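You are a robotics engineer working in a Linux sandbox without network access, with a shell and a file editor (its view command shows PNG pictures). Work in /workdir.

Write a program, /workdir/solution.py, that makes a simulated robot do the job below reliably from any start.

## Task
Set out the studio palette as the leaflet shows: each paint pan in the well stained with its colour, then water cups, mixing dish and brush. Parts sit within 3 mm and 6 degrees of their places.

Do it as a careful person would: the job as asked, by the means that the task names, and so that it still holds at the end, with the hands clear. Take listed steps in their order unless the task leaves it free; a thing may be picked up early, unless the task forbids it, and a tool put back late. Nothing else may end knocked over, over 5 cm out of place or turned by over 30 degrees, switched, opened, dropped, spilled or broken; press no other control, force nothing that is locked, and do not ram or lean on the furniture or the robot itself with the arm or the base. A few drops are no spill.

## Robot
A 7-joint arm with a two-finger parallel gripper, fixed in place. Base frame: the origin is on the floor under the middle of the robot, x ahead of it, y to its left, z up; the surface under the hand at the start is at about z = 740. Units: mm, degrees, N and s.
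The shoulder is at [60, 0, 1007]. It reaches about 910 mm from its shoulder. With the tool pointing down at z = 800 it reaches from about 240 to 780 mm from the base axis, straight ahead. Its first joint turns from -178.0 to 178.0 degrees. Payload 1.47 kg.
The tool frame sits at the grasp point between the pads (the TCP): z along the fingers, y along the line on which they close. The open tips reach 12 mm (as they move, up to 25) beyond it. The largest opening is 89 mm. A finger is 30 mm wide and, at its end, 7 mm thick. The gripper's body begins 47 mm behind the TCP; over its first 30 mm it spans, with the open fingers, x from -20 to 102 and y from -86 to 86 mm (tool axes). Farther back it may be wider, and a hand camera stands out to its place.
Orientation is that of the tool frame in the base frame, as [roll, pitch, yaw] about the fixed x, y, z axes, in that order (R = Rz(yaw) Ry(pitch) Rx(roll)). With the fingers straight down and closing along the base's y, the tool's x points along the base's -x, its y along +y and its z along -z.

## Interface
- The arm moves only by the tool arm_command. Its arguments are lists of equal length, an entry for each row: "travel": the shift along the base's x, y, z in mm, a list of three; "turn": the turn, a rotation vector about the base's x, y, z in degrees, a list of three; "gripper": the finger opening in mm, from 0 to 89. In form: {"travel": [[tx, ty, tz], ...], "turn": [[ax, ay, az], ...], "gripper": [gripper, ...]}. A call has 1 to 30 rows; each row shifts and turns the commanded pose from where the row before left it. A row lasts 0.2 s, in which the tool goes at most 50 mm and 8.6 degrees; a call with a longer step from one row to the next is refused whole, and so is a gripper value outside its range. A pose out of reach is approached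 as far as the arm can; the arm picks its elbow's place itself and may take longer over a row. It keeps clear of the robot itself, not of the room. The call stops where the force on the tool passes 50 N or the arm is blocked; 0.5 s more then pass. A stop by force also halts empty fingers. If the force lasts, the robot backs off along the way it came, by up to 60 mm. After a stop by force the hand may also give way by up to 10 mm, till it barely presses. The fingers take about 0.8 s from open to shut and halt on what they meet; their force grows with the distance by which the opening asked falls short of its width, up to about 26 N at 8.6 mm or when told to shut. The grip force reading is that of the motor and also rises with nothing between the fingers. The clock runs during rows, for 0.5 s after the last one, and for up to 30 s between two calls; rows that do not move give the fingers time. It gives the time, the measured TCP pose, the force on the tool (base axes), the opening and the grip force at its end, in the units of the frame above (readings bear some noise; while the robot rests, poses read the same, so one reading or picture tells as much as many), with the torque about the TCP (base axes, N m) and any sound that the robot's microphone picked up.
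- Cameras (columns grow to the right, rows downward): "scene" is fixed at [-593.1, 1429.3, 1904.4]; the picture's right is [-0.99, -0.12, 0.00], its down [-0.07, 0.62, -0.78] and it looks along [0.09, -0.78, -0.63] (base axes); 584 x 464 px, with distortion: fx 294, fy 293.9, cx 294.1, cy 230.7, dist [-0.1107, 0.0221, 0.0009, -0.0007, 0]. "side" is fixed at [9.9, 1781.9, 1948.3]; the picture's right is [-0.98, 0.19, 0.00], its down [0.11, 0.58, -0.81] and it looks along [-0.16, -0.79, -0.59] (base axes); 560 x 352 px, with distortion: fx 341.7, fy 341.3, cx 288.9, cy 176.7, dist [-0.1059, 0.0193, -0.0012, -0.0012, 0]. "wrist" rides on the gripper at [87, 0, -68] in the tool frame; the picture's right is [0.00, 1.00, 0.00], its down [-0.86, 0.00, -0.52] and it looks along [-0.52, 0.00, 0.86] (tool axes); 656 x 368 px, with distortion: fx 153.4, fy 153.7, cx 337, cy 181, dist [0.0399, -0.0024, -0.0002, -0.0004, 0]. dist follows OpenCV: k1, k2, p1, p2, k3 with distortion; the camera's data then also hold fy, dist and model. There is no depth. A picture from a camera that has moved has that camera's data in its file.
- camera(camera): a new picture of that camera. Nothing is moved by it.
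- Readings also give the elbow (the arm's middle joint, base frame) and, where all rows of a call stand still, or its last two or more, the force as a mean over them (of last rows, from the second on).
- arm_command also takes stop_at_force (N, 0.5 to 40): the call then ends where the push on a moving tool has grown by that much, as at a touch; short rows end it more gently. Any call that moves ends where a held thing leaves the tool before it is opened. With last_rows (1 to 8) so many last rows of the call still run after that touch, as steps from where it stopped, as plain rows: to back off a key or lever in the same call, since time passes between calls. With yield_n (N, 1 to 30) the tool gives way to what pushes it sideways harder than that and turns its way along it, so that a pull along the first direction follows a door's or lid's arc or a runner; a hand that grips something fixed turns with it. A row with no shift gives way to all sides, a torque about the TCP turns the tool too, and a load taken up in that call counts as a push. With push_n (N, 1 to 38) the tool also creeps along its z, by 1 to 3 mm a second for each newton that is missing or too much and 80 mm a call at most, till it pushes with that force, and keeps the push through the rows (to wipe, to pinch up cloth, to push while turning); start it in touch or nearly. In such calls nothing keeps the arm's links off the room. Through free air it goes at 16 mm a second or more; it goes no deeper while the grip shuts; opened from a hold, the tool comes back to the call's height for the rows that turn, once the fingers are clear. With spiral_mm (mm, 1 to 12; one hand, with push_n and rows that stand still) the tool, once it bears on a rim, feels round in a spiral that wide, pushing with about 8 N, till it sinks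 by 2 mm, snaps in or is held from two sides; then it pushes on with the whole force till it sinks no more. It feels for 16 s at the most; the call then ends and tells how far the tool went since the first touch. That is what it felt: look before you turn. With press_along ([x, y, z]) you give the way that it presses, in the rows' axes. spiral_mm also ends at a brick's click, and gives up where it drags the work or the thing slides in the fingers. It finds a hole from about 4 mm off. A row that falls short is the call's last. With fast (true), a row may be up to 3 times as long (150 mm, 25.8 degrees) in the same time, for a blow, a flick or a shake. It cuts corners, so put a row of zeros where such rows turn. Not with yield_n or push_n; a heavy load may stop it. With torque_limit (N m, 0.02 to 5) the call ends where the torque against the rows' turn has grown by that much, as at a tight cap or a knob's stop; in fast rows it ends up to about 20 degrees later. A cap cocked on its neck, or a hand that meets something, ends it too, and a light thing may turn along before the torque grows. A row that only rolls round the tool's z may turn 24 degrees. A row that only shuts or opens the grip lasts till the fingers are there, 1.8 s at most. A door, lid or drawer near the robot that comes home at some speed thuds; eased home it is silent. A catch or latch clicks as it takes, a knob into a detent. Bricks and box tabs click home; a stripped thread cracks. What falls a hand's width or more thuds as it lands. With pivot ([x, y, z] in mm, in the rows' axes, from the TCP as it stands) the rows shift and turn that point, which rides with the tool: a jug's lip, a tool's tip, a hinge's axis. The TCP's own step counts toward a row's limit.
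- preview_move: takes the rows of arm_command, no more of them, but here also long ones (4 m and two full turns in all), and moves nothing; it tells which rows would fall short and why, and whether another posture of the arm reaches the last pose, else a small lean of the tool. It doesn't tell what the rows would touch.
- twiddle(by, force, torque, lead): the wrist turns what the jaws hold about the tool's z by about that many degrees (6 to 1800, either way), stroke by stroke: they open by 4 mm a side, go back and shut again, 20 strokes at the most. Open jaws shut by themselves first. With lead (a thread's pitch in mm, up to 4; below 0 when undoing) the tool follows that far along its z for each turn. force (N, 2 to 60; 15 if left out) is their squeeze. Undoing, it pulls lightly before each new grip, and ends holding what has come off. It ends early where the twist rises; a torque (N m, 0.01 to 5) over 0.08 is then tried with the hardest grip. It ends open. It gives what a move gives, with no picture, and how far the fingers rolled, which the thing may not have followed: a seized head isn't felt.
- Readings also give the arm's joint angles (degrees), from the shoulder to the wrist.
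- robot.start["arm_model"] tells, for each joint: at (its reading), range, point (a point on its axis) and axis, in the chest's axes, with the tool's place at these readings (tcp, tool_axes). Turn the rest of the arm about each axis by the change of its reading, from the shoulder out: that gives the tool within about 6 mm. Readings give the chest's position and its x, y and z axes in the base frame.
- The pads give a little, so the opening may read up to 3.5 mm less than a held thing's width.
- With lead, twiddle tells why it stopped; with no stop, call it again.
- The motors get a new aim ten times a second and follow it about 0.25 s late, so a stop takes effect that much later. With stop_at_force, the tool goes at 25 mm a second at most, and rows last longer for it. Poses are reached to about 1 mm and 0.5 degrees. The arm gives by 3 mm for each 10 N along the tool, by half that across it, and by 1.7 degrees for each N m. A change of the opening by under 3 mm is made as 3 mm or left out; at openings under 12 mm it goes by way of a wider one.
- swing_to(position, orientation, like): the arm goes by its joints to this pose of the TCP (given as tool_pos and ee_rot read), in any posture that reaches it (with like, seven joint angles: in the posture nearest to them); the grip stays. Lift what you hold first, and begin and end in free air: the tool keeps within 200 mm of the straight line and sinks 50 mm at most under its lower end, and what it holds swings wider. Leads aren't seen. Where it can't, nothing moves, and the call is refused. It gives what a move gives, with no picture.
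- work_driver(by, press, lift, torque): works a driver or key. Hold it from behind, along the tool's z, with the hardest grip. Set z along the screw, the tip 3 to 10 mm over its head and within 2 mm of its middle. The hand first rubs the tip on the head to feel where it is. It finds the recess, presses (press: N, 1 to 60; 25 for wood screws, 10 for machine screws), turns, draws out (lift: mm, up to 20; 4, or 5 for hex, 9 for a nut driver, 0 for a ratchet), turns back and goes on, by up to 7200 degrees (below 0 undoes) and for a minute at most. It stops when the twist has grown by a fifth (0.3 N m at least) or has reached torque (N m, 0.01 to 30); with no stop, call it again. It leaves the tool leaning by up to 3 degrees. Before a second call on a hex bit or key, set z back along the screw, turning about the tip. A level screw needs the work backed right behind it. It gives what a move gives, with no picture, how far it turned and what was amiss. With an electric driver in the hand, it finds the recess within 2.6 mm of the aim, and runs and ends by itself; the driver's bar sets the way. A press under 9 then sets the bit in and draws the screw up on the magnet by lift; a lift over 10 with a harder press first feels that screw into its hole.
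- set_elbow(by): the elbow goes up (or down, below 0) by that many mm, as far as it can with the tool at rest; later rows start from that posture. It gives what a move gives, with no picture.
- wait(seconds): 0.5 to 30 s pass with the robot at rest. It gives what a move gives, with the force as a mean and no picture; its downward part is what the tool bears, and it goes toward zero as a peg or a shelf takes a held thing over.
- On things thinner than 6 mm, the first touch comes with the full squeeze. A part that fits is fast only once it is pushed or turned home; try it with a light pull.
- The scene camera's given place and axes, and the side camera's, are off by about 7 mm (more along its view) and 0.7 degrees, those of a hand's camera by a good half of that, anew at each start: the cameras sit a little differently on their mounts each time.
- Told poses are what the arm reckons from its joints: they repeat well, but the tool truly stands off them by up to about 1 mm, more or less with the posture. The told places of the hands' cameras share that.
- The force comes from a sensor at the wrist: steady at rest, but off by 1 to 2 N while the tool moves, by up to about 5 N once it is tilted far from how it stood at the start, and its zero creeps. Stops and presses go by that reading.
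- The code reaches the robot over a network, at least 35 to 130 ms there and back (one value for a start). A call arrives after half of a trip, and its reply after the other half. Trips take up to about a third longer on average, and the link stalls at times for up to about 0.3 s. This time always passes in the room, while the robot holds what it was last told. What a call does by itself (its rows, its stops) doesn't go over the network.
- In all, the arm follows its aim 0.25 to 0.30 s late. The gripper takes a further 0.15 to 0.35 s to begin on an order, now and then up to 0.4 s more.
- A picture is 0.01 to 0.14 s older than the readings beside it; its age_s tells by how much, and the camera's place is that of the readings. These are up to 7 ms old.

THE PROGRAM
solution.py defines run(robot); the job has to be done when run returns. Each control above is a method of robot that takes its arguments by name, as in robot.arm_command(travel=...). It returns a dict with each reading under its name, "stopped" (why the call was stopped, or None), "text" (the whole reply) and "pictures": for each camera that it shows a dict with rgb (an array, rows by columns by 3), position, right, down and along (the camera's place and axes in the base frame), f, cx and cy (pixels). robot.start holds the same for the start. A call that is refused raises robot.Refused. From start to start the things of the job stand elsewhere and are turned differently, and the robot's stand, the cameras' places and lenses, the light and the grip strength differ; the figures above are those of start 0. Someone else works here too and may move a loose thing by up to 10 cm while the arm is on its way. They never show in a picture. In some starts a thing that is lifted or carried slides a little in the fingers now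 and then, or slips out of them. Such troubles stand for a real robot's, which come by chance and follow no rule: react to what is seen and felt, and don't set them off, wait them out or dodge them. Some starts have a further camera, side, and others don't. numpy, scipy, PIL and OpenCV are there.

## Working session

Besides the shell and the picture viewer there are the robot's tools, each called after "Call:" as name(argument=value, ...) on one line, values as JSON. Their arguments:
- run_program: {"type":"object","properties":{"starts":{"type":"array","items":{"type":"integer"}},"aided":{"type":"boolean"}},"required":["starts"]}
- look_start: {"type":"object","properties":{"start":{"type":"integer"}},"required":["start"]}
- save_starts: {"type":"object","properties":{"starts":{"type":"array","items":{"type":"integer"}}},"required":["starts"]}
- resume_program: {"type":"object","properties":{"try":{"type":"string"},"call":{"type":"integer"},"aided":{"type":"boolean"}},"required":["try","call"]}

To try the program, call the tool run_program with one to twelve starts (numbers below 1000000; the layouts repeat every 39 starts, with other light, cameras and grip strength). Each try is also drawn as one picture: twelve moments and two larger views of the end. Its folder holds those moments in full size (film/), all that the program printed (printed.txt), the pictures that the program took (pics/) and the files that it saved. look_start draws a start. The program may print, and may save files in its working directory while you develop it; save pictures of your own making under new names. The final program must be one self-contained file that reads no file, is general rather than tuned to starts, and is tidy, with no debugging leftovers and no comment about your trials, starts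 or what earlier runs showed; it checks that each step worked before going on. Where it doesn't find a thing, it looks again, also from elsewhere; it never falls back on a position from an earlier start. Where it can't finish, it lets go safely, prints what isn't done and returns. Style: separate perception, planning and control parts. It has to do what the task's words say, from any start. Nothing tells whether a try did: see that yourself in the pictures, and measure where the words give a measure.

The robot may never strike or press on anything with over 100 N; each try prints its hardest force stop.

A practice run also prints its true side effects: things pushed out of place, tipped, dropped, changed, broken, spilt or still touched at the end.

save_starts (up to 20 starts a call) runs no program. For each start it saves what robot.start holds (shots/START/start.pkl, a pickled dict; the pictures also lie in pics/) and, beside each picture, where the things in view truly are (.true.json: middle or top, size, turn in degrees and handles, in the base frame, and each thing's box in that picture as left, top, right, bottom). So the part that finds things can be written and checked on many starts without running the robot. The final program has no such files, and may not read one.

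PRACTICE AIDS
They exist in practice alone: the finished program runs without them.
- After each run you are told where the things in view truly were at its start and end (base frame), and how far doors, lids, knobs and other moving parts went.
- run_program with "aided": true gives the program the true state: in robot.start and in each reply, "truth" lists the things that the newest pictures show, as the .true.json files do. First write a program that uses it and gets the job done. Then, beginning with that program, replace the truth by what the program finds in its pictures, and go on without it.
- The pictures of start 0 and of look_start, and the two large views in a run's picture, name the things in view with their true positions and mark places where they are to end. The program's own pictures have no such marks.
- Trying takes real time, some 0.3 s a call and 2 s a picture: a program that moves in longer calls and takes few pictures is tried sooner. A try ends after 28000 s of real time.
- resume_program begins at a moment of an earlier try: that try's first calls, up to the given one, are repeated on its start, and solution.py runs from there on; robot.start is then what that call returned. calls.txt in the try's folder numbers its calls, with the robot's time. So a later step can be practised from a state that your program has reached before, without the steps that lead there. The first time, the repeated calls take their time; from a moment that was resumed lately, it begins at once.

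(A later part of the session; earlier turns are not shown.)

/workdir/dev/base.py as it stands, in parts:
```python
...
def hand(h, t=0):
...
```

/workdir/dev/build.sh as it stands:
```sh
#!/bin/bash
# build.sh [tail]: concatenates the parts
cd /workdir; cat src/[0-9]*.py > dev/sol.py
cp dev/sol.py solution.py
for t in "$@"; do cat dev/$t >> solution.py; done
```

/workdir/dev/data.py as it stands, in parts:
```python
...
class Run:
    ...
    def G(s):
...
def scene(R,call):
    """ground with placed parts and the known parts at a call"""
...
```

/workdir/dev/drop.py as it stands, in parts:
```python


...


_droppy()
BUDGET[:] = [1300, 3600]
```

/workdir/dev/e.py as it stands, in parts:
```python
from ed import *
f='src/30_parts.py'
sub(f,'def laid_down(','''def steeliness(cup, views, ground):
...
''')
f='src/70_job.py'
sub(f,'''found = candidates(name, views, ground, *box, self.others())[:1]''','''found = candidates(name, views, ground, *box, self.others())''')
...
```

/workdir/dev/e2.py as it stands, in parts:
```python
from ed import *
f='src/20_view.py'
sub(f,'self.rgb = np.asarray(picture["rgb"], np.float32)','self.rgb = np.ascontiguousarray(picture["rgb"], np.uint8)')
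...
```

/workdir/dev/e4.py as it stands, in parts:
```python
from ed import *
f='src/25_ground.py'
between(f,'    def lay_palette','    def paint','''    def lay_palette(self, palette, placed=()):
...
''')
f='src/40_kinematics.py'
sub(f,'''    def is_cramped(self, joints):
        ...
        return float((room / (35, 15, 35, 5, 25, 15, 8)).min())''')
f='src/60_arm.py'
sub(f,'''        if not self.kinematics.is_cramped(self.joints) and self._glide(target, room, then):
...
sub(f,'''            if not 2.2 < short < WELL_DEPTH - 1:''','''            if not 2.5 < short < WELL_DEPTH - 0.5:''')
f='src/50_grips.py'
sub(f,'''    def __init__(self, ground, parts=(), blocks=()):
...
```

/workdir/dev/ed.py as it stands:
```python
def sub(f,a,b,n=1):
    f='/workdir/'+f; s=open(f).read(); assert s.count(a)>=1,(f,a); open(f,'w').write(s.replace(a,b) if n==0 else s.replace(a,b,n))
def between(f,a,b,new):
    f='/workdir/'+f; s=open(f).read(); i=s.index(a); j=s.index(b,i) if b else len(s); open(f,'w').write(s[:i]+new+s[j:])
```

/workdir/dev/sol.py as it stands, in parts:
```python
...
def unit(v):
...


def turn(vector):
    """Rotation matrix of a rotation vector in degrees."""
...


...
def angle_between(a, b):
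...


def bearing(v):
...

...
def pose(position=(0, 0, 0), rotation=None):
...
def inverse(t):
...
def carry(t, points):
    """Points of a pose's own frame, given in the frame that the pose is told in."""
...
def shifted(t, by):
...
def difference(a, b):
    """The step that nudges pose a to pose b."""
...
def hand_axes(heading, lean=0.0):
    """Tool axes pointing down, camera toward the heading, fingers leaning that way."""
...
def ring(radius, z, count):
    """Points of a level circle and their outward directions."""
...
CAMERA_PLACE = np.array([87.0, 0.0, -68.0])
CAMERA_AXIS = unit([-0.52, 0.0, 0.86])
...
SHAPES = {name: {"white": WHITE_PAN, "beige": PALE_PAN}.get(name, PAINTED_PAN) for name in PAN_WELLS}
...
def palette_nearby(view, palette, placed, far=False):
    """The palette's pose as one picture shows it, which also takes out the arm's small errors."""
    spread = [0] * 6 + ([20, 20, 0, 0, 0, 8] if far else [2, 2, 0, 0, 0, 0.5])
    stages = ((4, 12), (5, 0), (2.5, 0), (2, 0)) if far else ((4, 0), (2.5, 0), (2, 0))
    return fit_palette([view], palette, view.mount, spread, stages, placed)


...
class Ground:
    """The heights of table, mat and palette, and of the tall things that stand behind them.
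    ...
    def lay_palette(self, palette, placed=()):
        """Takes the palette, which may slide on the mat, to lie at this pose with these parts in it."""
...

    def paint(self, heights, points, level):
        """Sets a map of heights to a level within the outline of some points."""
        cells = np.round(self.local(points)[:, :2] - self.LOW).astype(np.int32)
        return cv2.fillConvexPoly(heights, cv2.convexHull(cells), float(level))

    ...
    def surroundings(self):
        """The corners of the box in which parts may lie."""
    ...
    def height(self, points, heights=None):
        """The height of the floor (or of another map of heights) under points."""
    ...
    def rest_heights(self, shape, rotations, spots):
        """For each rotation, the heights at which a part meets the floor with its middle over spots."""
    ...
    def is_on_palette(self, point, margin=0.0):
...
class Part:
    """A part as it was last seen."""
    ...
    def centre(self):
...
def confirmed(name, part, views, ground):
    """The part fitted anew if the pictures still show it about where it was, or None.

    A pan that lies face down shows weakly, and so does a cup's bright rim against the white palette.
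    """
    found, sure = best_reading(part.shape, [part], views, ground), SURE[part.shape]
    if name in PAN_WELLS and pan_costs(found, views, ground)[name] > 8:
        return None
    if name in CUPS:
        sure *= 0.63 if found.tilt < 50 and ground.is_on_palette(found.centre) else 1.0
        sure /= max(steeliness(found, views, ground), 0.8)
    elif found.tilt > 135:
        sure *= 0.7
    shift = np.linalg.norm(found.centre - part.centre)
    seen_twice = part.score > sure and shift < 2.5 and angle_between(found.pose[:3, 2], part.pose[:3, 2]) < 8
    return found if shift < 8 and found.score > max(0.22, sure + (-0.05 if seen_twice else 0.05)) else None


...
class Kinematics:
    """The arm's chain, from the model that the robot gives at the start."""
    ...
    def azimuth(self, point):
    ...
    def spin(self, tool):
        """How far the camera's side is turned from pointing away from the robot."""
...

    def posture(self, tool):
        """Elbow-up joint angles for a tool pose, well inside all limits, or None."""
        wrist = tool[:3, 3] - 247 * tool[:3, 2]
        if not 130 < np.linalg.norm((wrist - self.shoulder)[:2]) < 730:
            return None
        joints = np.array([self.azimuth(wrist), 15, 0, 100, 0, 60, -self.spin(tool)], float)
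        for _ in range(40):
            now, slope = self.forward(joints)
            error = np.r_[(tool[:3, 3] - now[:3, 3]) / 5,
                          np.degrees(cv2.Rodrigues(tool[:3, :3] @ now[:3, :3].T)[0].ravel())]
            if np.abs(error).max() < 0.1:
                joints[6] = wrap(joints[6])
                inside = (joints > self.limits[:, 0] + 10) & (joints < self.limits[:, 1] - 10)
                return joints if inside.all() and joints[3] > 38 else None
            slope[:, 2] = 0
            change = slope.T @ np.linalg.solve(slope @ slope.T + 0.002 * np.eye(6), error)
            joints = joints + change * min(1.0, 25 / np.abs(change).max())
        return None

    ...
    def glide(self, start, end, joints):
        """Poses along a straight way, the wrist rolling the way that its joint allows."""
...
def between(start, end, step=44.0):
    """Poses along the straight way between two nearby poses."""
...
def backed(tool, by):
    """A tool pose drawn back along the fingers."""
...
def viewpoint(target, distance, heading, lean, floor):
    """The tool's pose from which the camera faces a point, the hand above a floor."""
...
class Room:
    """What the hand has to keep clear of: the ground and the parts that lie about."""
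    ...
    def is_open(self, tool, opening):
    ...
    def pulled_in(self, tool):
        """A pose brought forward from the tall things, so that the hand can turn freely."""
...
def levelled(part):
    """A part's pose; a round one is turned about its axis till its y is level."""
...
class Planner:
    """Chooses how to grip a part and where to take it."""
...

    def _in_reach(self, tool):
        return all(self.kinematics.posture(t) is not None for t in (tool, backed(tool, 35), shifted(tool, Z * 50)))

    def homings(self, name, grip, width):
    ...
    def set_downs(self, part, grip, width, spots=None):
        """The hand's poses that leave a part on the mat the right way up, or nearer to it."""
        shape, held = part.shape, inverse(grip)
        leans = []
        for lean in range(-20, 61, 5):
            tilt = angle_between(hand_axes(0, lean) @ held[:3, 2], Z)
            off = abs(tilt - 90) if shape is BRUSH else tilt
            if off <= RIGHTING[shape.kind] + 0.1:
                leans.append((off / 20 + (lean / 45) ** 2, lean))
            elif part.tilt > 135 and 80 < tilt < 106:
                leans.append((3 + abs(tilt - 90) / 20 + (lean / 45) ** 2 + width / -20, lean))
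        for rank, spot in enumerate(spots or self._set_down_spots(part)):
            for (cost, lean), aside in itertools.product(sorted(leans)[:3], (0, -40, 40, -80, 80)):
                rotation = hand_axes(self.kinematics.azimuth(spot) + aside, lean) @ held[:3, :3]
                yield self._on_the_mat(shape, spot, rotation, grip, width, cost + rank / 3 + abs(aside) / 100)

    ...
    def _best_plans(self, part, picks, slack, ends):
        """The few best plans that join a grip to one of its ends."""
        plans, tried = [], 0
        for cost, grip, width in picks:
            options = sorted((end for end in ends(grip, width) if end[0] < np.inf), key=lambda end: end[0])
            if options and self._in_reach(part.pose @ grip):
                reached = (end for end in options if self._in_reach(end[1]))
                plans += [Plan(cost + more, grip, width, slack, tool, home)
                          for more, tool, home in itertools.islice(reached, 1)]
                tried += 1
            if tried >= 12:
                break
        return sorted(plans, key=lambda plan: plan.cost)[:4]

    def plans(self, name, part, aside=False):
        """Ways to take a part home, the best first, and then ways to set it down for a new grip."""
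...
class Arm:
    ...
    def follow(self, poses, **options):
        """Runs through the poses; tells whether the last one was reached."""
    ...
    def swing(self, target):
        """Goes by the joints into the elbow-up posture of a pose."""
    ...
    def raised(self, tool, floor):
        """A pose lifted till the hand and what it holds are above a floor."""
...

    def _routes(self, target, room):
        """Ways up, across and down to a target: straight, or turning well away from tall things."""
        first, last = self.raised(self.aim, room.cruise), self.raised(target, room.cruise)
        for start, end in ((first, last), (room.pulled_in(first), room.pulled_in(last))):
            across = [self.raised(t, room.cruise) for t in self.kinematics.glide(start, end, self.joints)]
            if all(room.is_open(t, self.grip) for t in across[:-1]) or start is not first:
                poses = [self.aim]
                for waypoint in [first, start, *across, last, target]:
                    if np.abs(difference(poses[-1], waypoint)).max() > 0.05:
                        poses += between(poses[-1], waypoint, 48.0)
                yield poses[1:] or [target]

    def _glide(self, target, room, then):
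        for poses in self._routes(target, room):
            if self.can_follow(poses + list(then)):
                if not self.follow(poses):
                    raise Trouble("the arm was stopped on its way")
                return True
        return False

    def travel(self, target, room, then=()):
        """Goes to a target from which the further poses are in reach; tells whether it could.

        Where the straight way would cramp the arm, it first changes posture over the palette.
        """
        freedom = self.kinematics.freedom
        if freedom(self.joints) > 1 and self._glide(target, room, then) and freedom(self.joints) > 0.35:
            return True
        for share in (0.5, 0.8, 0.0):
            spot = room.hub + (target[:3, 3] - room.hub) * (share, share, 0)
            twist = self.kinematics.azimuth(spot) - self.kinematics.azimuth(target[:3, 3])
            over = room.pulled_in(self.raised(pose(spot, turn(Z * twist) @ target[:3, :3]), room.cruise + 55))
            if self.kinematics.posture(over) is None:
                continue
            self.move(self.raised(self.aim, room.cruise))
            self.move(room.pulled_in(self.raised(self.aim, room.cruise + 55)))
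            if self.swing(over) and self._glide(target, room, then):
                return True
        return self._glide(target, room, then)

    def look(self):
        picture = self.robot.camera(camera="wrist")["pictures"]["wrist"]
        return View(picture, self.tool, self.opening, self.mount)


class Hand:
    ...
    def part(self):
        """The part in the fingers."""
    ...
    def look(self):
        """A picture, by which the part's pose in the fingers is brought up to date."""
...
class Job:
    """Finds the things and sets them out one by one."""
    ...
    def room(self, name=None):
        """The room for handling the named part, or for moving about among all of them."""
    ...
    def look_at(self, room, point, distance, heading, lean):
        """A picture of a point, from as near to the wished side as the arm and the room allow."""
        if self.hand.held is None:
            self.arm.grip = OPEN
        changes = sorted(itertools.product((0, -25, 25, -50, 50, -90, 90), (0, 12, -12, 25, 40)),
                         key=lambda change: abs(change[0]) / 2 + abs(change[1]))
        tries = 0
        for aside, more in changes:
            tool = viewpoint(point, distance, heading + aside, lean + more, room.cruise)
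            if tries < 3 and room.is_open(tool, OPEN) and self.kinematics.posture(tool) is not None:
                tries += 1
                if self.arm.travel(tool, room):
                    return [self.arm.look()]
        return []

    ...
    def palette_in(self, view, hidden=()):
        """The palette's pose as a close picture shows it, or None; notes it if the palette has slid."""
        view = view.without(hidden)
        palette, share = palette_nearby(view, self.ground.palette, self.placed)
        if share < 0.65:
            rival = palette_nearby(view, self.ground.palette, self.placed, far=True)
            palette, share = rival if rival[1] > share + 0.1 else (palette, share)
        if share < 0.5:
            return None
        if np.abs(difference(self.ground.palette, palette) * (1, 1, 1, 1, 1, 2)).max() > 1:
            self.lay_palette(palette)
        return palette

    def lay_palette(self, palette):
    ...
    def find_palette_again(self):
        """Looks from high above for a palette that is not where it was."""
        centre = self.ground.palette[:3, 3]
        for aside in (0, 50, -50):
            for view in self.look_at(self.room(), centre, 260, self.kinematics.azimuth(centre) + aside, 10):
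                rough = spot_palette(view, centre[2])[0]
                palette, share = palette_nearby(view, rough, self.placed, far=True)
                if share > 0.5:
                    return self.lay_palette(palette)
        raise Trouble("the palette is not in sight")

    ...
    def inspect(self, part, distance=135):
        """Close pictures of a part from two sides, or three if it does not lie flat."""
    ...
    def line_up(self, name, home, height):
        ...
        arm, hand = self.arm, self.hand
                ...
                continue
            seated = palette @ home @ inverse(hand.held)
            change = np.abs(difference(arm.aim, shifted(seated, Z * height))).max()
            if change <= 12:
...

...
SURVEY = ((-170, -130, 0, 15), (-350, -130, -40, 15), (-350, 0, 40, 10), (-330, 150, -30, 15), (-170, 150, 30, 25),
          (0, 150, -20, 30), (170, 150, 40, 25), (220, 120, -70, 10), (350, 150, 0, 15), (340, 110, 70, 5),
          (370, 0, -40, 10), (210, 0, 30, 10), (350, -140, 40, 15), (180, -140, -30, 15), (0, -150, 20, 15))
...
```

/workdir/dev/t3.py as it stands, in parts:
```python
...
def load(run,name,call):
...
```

View /workdir/view/a.png

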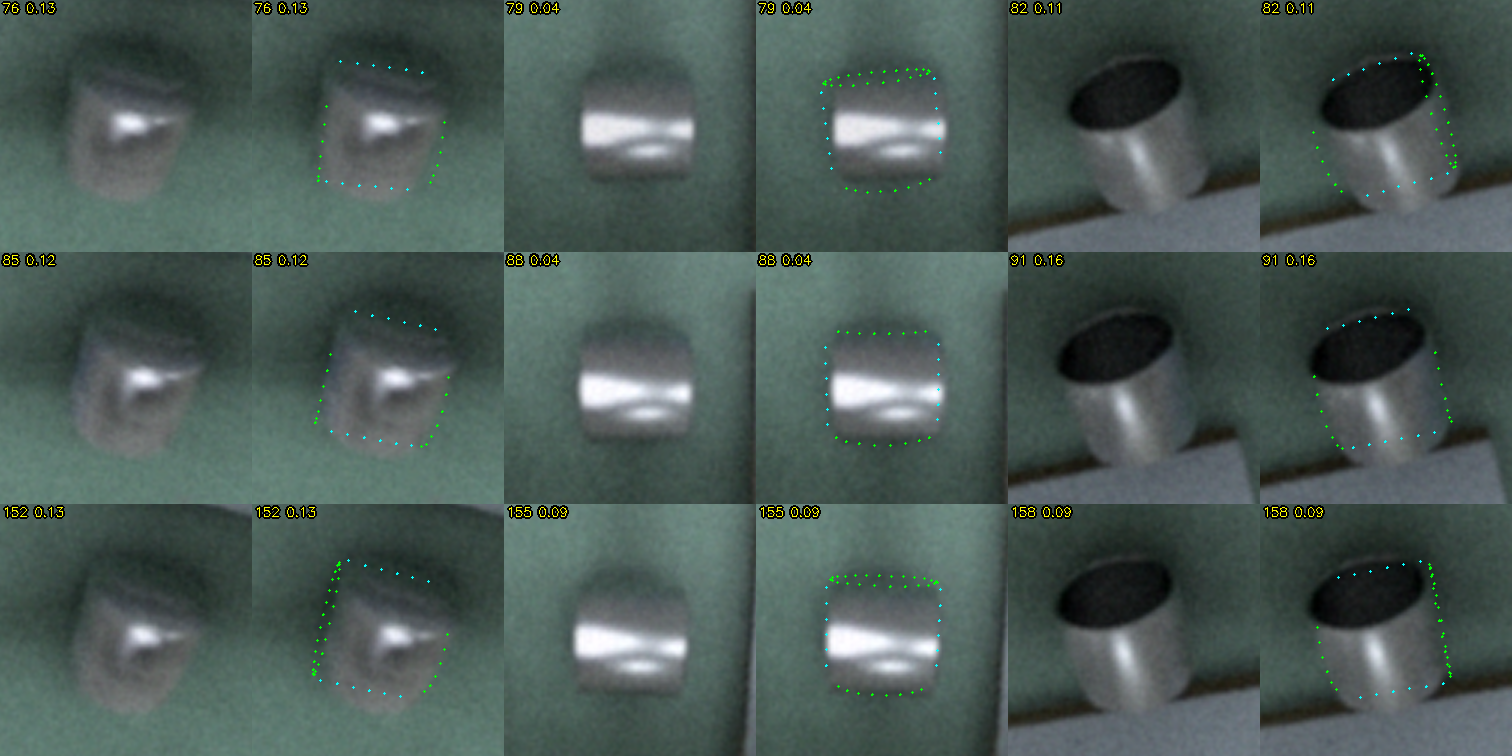

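```bash
cd /workdir/dev; cp sol.py sol_019.py; python3 - <<'E'
from ed import *
sub('src/20_view.py','''    """The palette's pose as one picture shows it, which also takes out the arm's small errors."""
    spread = [0] * 6 + ([20, 20, 0, 0, 0, 8] if far else [2, 2, 0, 0, 0, 0.5])
''','''    """The palette's pose as one picture shows it, which also takes out the arm's small errors."""
    spread = [0] * 6 + ([20, 20, 1, 0.3, 0.3, 8] if far else [2, 2, 1, 0.3, 0.3, 0.5])
''')
sub('src/25_ground.py','''    def paint(self, heights, points, level):''','''    def on_the_mat(self, palette):
        """A pose of the palette, made level and brought to the known height."""
        return pose((*palette[:2, 3], self.frame[2, 3]), turn(Z * bearing(palette[:3, 0])))

    def paint(self, heights, points, level):''')
sub('src/70_job.py','''        if np.abs(difference(self.ground.palette, palette) * (1, 1, 1, 1, 1, 2)).max() > 1:
            self.lay_palette(palette)
''','''        if np.abs(difference(self.ground.palette, palette) * (1, 1, 0, 0, 0, 2)).max() > 1:
            self.lay_palette(self.ground.on_the_mat(palette))
''')
sub('src/70_job.py','''                    return self.lay_palette(palette)
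        raise''','''                    return self.lay_palette(self.ground.on_the_mat(palette))
        raise''')
sub('src/70_job.py','''            seated = palette @ home @ inverse(hand.held)
''','''            seated = self.ground.on_the_mat(palette) @ home @ inverse(hand.held)
''')
sub('src/30_parts.py','''    A pan that lies face down shows weakly, and so does a cup's bright rim against the white palette.
''','''    A pan that lies face down shows weakly.  So may the rim of a standing cup, but little else looks like it.
''')
sub('src/30_parts.py','''        sure *= 0.63 if found.tilt < 50 and ground.is_on_palette(found.centre) else 1.0
''','''        sure *= 0.63 if found.tilt < (50 if ground.is_on_palette(found.centre) else 10) else 1.0
''')
sub('src/40_kinematics.py','''    def posture(self, tool):
        """Elbow-up joint angles for a tool pose, well inside all limits, or None."""
''','''    def posture(self, tool, bend=15.0):
        """Elbow-up joint angles for a tool pose, well inside all limits, or None.

        The wrist is bent by so much at least, for a straight one may spin round to its stops.
        """
''')
sub('src/40_kinematics.py','''                return joints if inside.all() and joints[3] > 38 else None
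''','''                easy = joints[3] > 38 and abs(joints[4]) < 125 and joints[5] > bend
                return joints if inside.all() and easy else None
''')
sub('src/50_grips.py','''    def _in_reach(self, tool):
        return all(self.kinematics.posture(t) is not None for t in (tool, backed(tool, 35), shifted(tool, Z * 50)))
''','''    def _in_reach(self, tool, **wrist):
        poses = tool, backed(tool, 35), shifted(tool, Z * 50)
        return all(self.kinematics.posture(t, **wrist) is not None for t in poses)
''')
sub('src/50_grips.py','''            if options and self._in_reach(part.pose @ grip):
''','''            if options and self._in_reach(part.pose @ grip, bend=-90):
                cost += 0 if self._in_reach(part.pose @ grip) else 2
''')
sub('src/50_grips.py','''sorted(leans)[:3], (0, -40, 40, -80, 80)):''','''sorted(leans)[:3], (0, -40, 40, -65, 65, -90, 90)):''')
between('src/60_arm.py','''    def _routes(self, target, room):''','''    def _glide(''','''    def _through(self, waypoints):
        """Poses from the present aim through waypoints, without steps that lead nowhere."""
        poses = [self.aim]
        for waypoint in waypoints:
            if np.abs(difference(poses[-1], waypoint)).max() > 0.05:
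                poses += between(poses[-1], waypoint, 48.0)
        return poses[1:]

    def _routes(self, target, room):
        """Ways up, across and down to a target: straight, or turning well away from tall things."""
        first, last = self.raised(self.aim, room.cruise), self.raised(target, room.cruise)
        for start, end in ((first, last), (room.pulled_in(first), room.pulled_in(last))):
            across = [self.raised(t, room.cruise) for t in self.kinematics.glide(start, end, self.joints)]
            if all(room.is_open(t, self.grip) for t in across[:-1]) or start is not first:
                yield self._through([first, start, *across, last, target]) or [target]

''')
between('src/60_arm.py','''        for share in (0.5, 0.8, 0.0):''','''    def look(self):''','''        height = room.cruise + 55
        self.follow(self._through([self.raised(self.aim, room.cruise), room.pulled_in(self.raised(self.aim, height))]))
        for over in self._stopovers(target, room.hub):
            if self.swing(room.pulled_in(self.raised(over, height))) and self._glide(target, room, then):
                return True
        return self._glide(target, room, then)

    def _stopovers(self, target, hub):
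        """Poses between a hub and a target: first turned as the target is, then plainly upright."""
        for upright, share in itertools.product((False, True), (0.5, 0.8, 0.0)):
            spot = hub + (target[:3, 3] - hub) * (share, share, 0)
            heading = self.kinematics.azimuth(spot)
            twist = turn(Z * (heading - self.kinematics.azimuth(target[:3, 3])))
            yield pose(spot, hand_axes(heading) if upright else twist @ target[:3, :3])

''')
between('src/70_job.py','''        changes = sorted(itertools.product((0, -25''','''            if tries < 3''','''        changes = sorted(itertools.product((0, -25, 25, -50, 50, -90, 90), (0, 12, -12, 25, -25, 40), (0, 0.35)),
                         key=lambda change: np.abs(change) @ (0.5, 1, 30))
        inward, tries = unit((self.kinematics.shoulder - point) * (1, 1, 0)), 0
        for aside, more, back in changes:
            tool = viewpoint(point + inward * back * distance, distance, heading + aside, lean + more, room.cruise)
''')
E
./build.sh log.py trace.py; sed -n '/def travel/,/def look/p' sol.py; sed -n '/def look_at/,/return \[\]/p' sol.py
```

```text
    def travel(self, target, room, then=()):
        """Goes to a target from which the further poses are in reach; tells whether it could.

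        Where the straight way would cramp the arm, it first changes posture over the palette.
        """
        freedom = self.kinematics.freedom
        if freedom(self.joints) > 1 and self._glide(target, room, then) and freedom(self.joints) > 0.35:
            return True
        height = room.cruise + 55
        self.follow(self._through([self.raised(self.aim, room.cruise), room.pulled_in(self.raised(self.aim, height))]))
        for over in self._stopovers(target, room.hub):
            if self.swing(room.pulled_in(self.raised(over, height))) and self._glide(target, room, then):
                return True
        return self._glide(target, room, then)

    def _stopovers(self, target, hub):
        """Poses between a hub and a target: first turned as the target is, then plainly upright."""
        for upright, share in itertools.product((False, True), (0.5, 0.8, 0.0)):
            spot = hub + (target[:3, 3] - hub) * (share, share, 0)
            heading = self.kinematics.azimuth(spot)
            twist = turn(Z * (heading - self.kinematics.azimuth(target[:3, 3])))
            yield pose(spot, hand_axes(heading) if upright else twist @ target[:3, :3])

    def look(self):
    def look_at(self, room, point, distance, heading, lean):
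        """A picture of a point, from as near to the wished side as the arm and the room allow."""
        if self.hand.held is None:
            self.arm.grip = OPEN
        changes = sorted(itertools.product((0, -25, 25, -50, 50, -90, 90), (0, 12, -12, 25, -25, 40), (0, 0.35)),
                         key=lambda change: np.abs(change) @ (0.5, 1, 30))
        inward, tries = unit((self.kinematics.shoulder - point) * (1, 1, 0)), 0
        for aside, more, back in changes:
            tool = viewpoint(point + inward * back * distance, distance, heading + aside, lean + more, room.cruise)
            if tries < 3 and room.is_open(tool, OPEN) and self.kinematics.posture(tool) is not None:
                tries += 1
                if self.arm.travel(tool, room):
                    return [self.arm.look()]
        return []
```

```bash
cd /workdir/dev; export OMP_NUM_THREADS=1; cat > t44.py <<'E'
from data import *
import sol_019 as old, sys, collections
st=pickle.load(open(glob.glob('/workdir/shots/*/start.pkl')[0],'rb')); K=Kinematics(st); KO=old.Kinematics(st)
rng=np.random.default_rng(1); stat=collections.Counter(); t0=time.time()
for name in sys.argv[1:]:
    R=Run(name); G=R.G; room=Room(G)
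    for i in range(24):
        n,rest=[('red',0),('red',1),('red',3),('red',4),('first cup',1),('red',-1)][i%6]
        while True:
            c=carry(G.frame,(*rng.uniform(*G.surroundings()),0))
            if not G.is_on_palette(c,30) and 240<np.linalg.norm(c[:2])<820 and G.height(c,G.tall)<745: break
        rot=turn(Z*rng.uniform(0,360))@(SHAPES[n].rests[rest][0] if rest>=0 else turn(ring(1,0,8)[0][rng.integers(8)]*28))
        c[2]=G.rest_heights(SHAPES[n],rot[None],c[None])[0,0]; p=Part(SHAPES[n],pose(c,rot)); p=Part(p.shape,levelled(p))
        a=next(Planner(K,room).plans(n,p),None); b=next(old.Planner(KO,room).plans(n,old.Part(old.SHAPES[n],p.pose)),None)
        def f(pl):
            if pl is None: return None
            return '%.1f %s j6 %.0f/%.0f lean %.0f spin %.0f'%(pl.cost,'H' if pl.home is not None else 'S',KO.posture(p.pose@pl.grip)[5],KO.posture(pl.release)[5],angle_between(pl.release[:3,2],-Z),K.spin(pl.release))
        if f(a)!=f(b) or a is None: print(n[:3],rest,'r%.0f'%np.linalg.norm(c[:2]),'old',f(b),'| new',f(a))
print(time.time()-t0)
E
python3 t44.py 019_start58 > o1.txt & python3 t44.py 019_start71 > o2.txt; wait; cat o1.txt o2.txt
```

```text
red 1 r501 old 5.1 S j6 13/-50 lean 45 spin 0 | new 7.5 S j6 13/34 lean 45 spin -41
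red 3 r476 old 4.1 S j6 17/-50 lean 45 spin 0 | new 4.5 S j6 17/34 lean 45 spin -41
red 4 r709 old 5.4 S j6 72/-75 lean 60 spin 0 | new 5.8 S j6 72/51 lean 60 spin -42
fir 1 r610 old 4.0 S j6 68/-65 lean 55 spin 0 | new 4.4 S j6 68/45 lean 55 spin -41
red 3 r497 old 3.6 S j6 54/-59 lean 50 spin 0 | new 4.0 S j6 54/40 lean 50 spin -42
red 4 r739 old 6.2 S j6 33/-76 lean 60 spin 0 | new 6.6 S j6 33/52 lean 60 spin -42
red -1 r649 old 1.2 S j6 82/10 lean 15 spin 0 | new 1.4 S j6 82/19 lean 10 spin 0
red 1 r522 old 4.6 S j6 19/-48 lean 45 spin 0 | new 5.0 S j6 19/34 lean 45 spin -41
red 3 r340 old 3.6 S j6 25/-50 lean 45 spin 0 | new 4.0 S j6 25/34 lean 45 spin -41
red 4 r598 old 5.0 S j6 64/-76 lean 60 spin 0 | new 5.4 S j6 64/52 lean 60 spin -42
red -1 r675 old 1.0 S j6 73/11 lean 15 spin 0 | new 1.2 S j6 73/19 lean 10 spin 0
red 1 r627 old 4.2 S j6 37/-47 lean 45 spin 0 | new 4.6 S j6 37/33 lean 45 spin -41
red 3 r581 old 4.9 S j6 16/-46 lean 45 spin 0 | new 5.3 S j6 16/33 lean 45 spin -41
red 4 r459 old 4.9 S j6 47/-81 lean 60 spin 0 | new 5.3 S j6 47/53 lean 60 spin -42
red -1 r681 old 2.1 S j6 83/2 lean 20 spin 0 | new 2.4 S j6 83/67 lean 20 spin 0
33.34049320220947
red 0 r762 old 1.1 S j6 36/10 lean 15 spin 0 | new 1.3 S j6 36/19 lean 10 spin 0
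red 1 r578 old 4.6 S j6 22/-48 lean 45 spin 0 | new 5.0 S j6 22/34 lean 45 spin -41
red 3 r565 old 3.4 S j6 44/-47 lean 45 spin 0 | new 3.8 S j6 44/33 lean 45 spin -41
red 4 r792 old 6.8 S j6 26/-54 lean 50 spin 0 | new 7.2 S j6 26/39 lean 50 spin -42
fir 1 r707 old 5.3 S j6 66/-64 lean 55 spin 0 | new 5.7 S j6 66/44 lean 55 spin -41
red 3 r592 old 3.3 S j6 64/-47 lean 45 spin 0 | new 3.7 S j6 64/33 lean 45 spin -41
red 4 r373 old 4.9 S j6 47/-80 lean 60 spin 0 | new 5.3 S j6 47/53 lean 60 spin -42
fir 1 r637 old 3.5 S j6 61/-64 lean 55 spin 0 | new 3.9 S j6 61/45 lean 55 spin -41
red -1 r699 old 1.9 S j6 53/3 lean 20 spin 0 | new 2.3 S j6 53/19 lean 20 spin -41
red 0 r732 old 0.9 S j6 48/11 lean 15 spin 0 | new 1.1 S j6 48/20 lean 10 spin 0
red 1 r611 old 5.1 S j6 19/-46 lean 45 spin 0 | new 5.5 S j6 19/33 lean 45 spin -41
red 4 r696 old 5.3 S j6 72/-74 lean 60 spin 0 | new 5.7 S j6 72/51 lean 60 spin -42
fir 1 r465 old 3.5 S j6 52/-69 lean 55 spin 0 | new 3.9 S j6 52/46 lean 55 spin -41
red -1 r768 old 1.4 S j6 68/3 lean 20 spin 0 | new 1.6 S j6 68/67 lean 20 spin 0
red 1 r725 old 3.8 S j6 76/-46 lean 45 spin 0 | new 4.2 S j6 76/33 lean 45 spin -41
red 3 r671 old 3.8 S j6 42/-45 lean 45 spin 0 | new 4.2 S j6 42/33 lean 45 spin -41
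red 4 r528 old 5.1 S j6 56/-80 lean 60 spin 0 | new 5.5 S j6 56/53 lean 60 spin -42
fir 1 r596 old 4.9 S j6 17/-65 lean 55 spin 0 | new 5.3 S j6 17/45 lean 55 spin -41
red -1 r762 old 4.3 S j6 45/-14 lean 30 spin 0 | new 4.7 S j6 45/20 lean 30 spin -40
55.95133638381958
```

```bash
cd /workdir/dev; export OMP_NUM_THREADS=1; python3 - <<'E'
from ed import *
sub('src/40_kinematics.py','abs(joints[4]) < 125','abs(joints[4]) < 105')
E
./build.sh log.py trace.py; sed -i "s/j6 %.0f\/%.0f lean/j6 %.0f\/%s lean/; s/KO.posture(pl.release)\[5\]/KO.posture(pl.release)[4:6].round()/; s/range(24)/range(12)/" t44.py; python3 t44.py 019_start71 | cut -d'|' -f2 > o2.txt &
cat > t45.py <<'E'
from data import *
import sys, collections, types
st=pickle.load(open(glob.glob('/workdir/shots/*/start.pkl')[0],'rb')); K=Kinematics(st)
for name in sys.argv[1:]:
    R=Run(name); G=R.G; _,parts,_=scene(R,130); j=Job.__new__(Job); j.ground=G; j.kinematics=K; j.parts=parts; j.cradle=j.fixtures=[]; j.dropped=set()
    j.hand=types.SimpleNamespace(held=None); j.arm=types.SimpleNamespace(tool=pose((400,0,900),hand_axes(0)))
    j.arm.travel=lambda t,r: setattr(j.arm,'tool',t) or True; j.arm.look=lambda: j.arm.tool
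    def d(t,p):
        eye=carry(t,CAMERA_PLACE); return '%d/%d/%d'%(K.spin(t),angle_between(p-eye,-Z),angle_between(p-eye,t[:3,:3]@CAMERA_AXIS))
    out=[]; room=j.room(); t0=time.time()
    for x,y,a,l in SURVEY:
        p=carry(G.palette,(x,y,0)); v=j.look_at(room,p,190,K.azimuth(p)+a,l); out.append(d(v[0],p) if v else None)
    print(name,'survey',*out)
    out=[]
    for dd,a,l in ((230, 0, 20), (190, 60, 35), (170, 110, 0), (190, -50, 30),(160, -110, -5), (150, 0, 50), (150, -60, -15)):
        p=G.palette[:3,3]; v=j.look_at(Room(Ground(G.palette)),p,dd,K.azimuth(p)+a,l); out.append(d(v[0],p) if v else None)
    print('  cal',*out)
    for n,p in parts.items():
        r=np.linalg.norm(p.centre[:2])
        if r>740 or r<350: print('  ',n,'r%.0f tilt %.0f'%(r,p.tilt),*[d(v,p.centre) for v in j.inspect(p)])
    print('  %.1fs'%(time.time()-t0))
E
python3 t45.py 019_start50 019_start36 019_start38 019_start54; wait; cat o2.txt
```

```text
019_start50 survey 0/16/0 -40/16/0 40/21/0 -30/10/20 31/6/0 -21/1/0 41/6/0 -70/21/0 0/16/0 69/27/20 -40/21/0 30/21/0 40/16/0 -30/16/0 20/16/0
  cal 0/11/0 64/3/0 109/31/0 -53/1/0 -109/36/0 -27/6/0 -59/46/0
   purple r772 tilt 0 -50/24/19 50/24/19
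   orange r767 tilt 0 50/31/0 -50/31/0
   first cup r817 tilt 0 -51/24/20 51/24/20
   second cup r761 tilt 0 51/31/0 -51/31/0
  0.5s
019_start36 survey 0/16/0 -40/16/0 40/21/0 -30/16/0 31/6/0 -20/13/0 42/6/0 -70/21/0 0/16/0 69/26/0 -40/21/0 30/21/0 41/16/0 -29/28/0 19/28/0
  cal 0/11/0 65/3/0 109/31/0 -54/1/0 -109/36/0 -57/18/0 -59/46/0
   teal r343 tilt 0 -51/31/0 51/31/0
   orange r257 tilt 0 45/56/0 -45/56/0
   red r290 tilt 0 -49/43/0 49/43/0
  0.6s
019_start38 survey 0/16/0 -41/16/0 40/21/0 -30/16/0 31/6/0 -20/13/0 41/6/0 -70/21/0 0/16/0 69/26/0 -40/21/0 30/21/0 41/16/0 -31/16/0 19/28/0
  cal 0/11/0 65/3/0 109/31/0 -53/1/0 -109/36/0 -27/6/0 -59/46/0
   purple r336 tilt 0 -51/31/0 51/31/0
   orange r346 tilt 0 51/31/0 -51/31/0
  0.4s
019_start54 survey 0/16/0 -40/16/0 40/21/0 -30/10/20 31/6/0 -21/1/0 41/6/0 -70/21/0 0/16/0 69/26/0 -40/21/0 30/21/0 41/16/0 -30/16/0 20/16/0
  cal 0/11/0 64/3/0 109/31/0 -53/1/0 -109/36/0 -27/6/0 -59/46/0
   brush r743 tilt 90 -49/31/0 49/31/0
   purple r791 tilt 0 50/24/19 -50/24/19
   yellow r746 tilt 90 45/19/17 -31/11/0 -104/44/16
   second cup r770 tilt 0 -51/31/0 51/31/0
  0.5s
 new 1.3 S j6 36/[ 0. 19.] lean 10 spin 0
 new 5.0 S j6 22/[-101.   34.] lean 45 spin -41
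 new 3.8 S j6 44/[-101.   33.] lean 45 spin -41
 new 7.2 S j6 26/[-103.   39.] lean 50 spin -42
 new 6.0 S j6 66/[-75.  58.] lean 55 spin -67
 new 3.7 S j6 64/[-101.   33.] lean 45 spin -41
 new 5.6 S j6 47/[-76.  63.] lean 60 spin -67
 new 4.2 S j6 61/[-75.  58.] lean 55 spin -67
 new 2.3 S j6 53/[-43.  19.] lean 20 spin -41
18.976496696472168
```

```bash
cd /workdir/dev; sed -i 's/BUDGET\[:\] = \[1300, 3600\]/BUDGET[:] = [1700, 4500]/' drop.py; ./build.sh log.py trace.py drop.py; python3 -c "import ast;ast.parse(open('../solution.py').read())"
```

```text
(no output)
```

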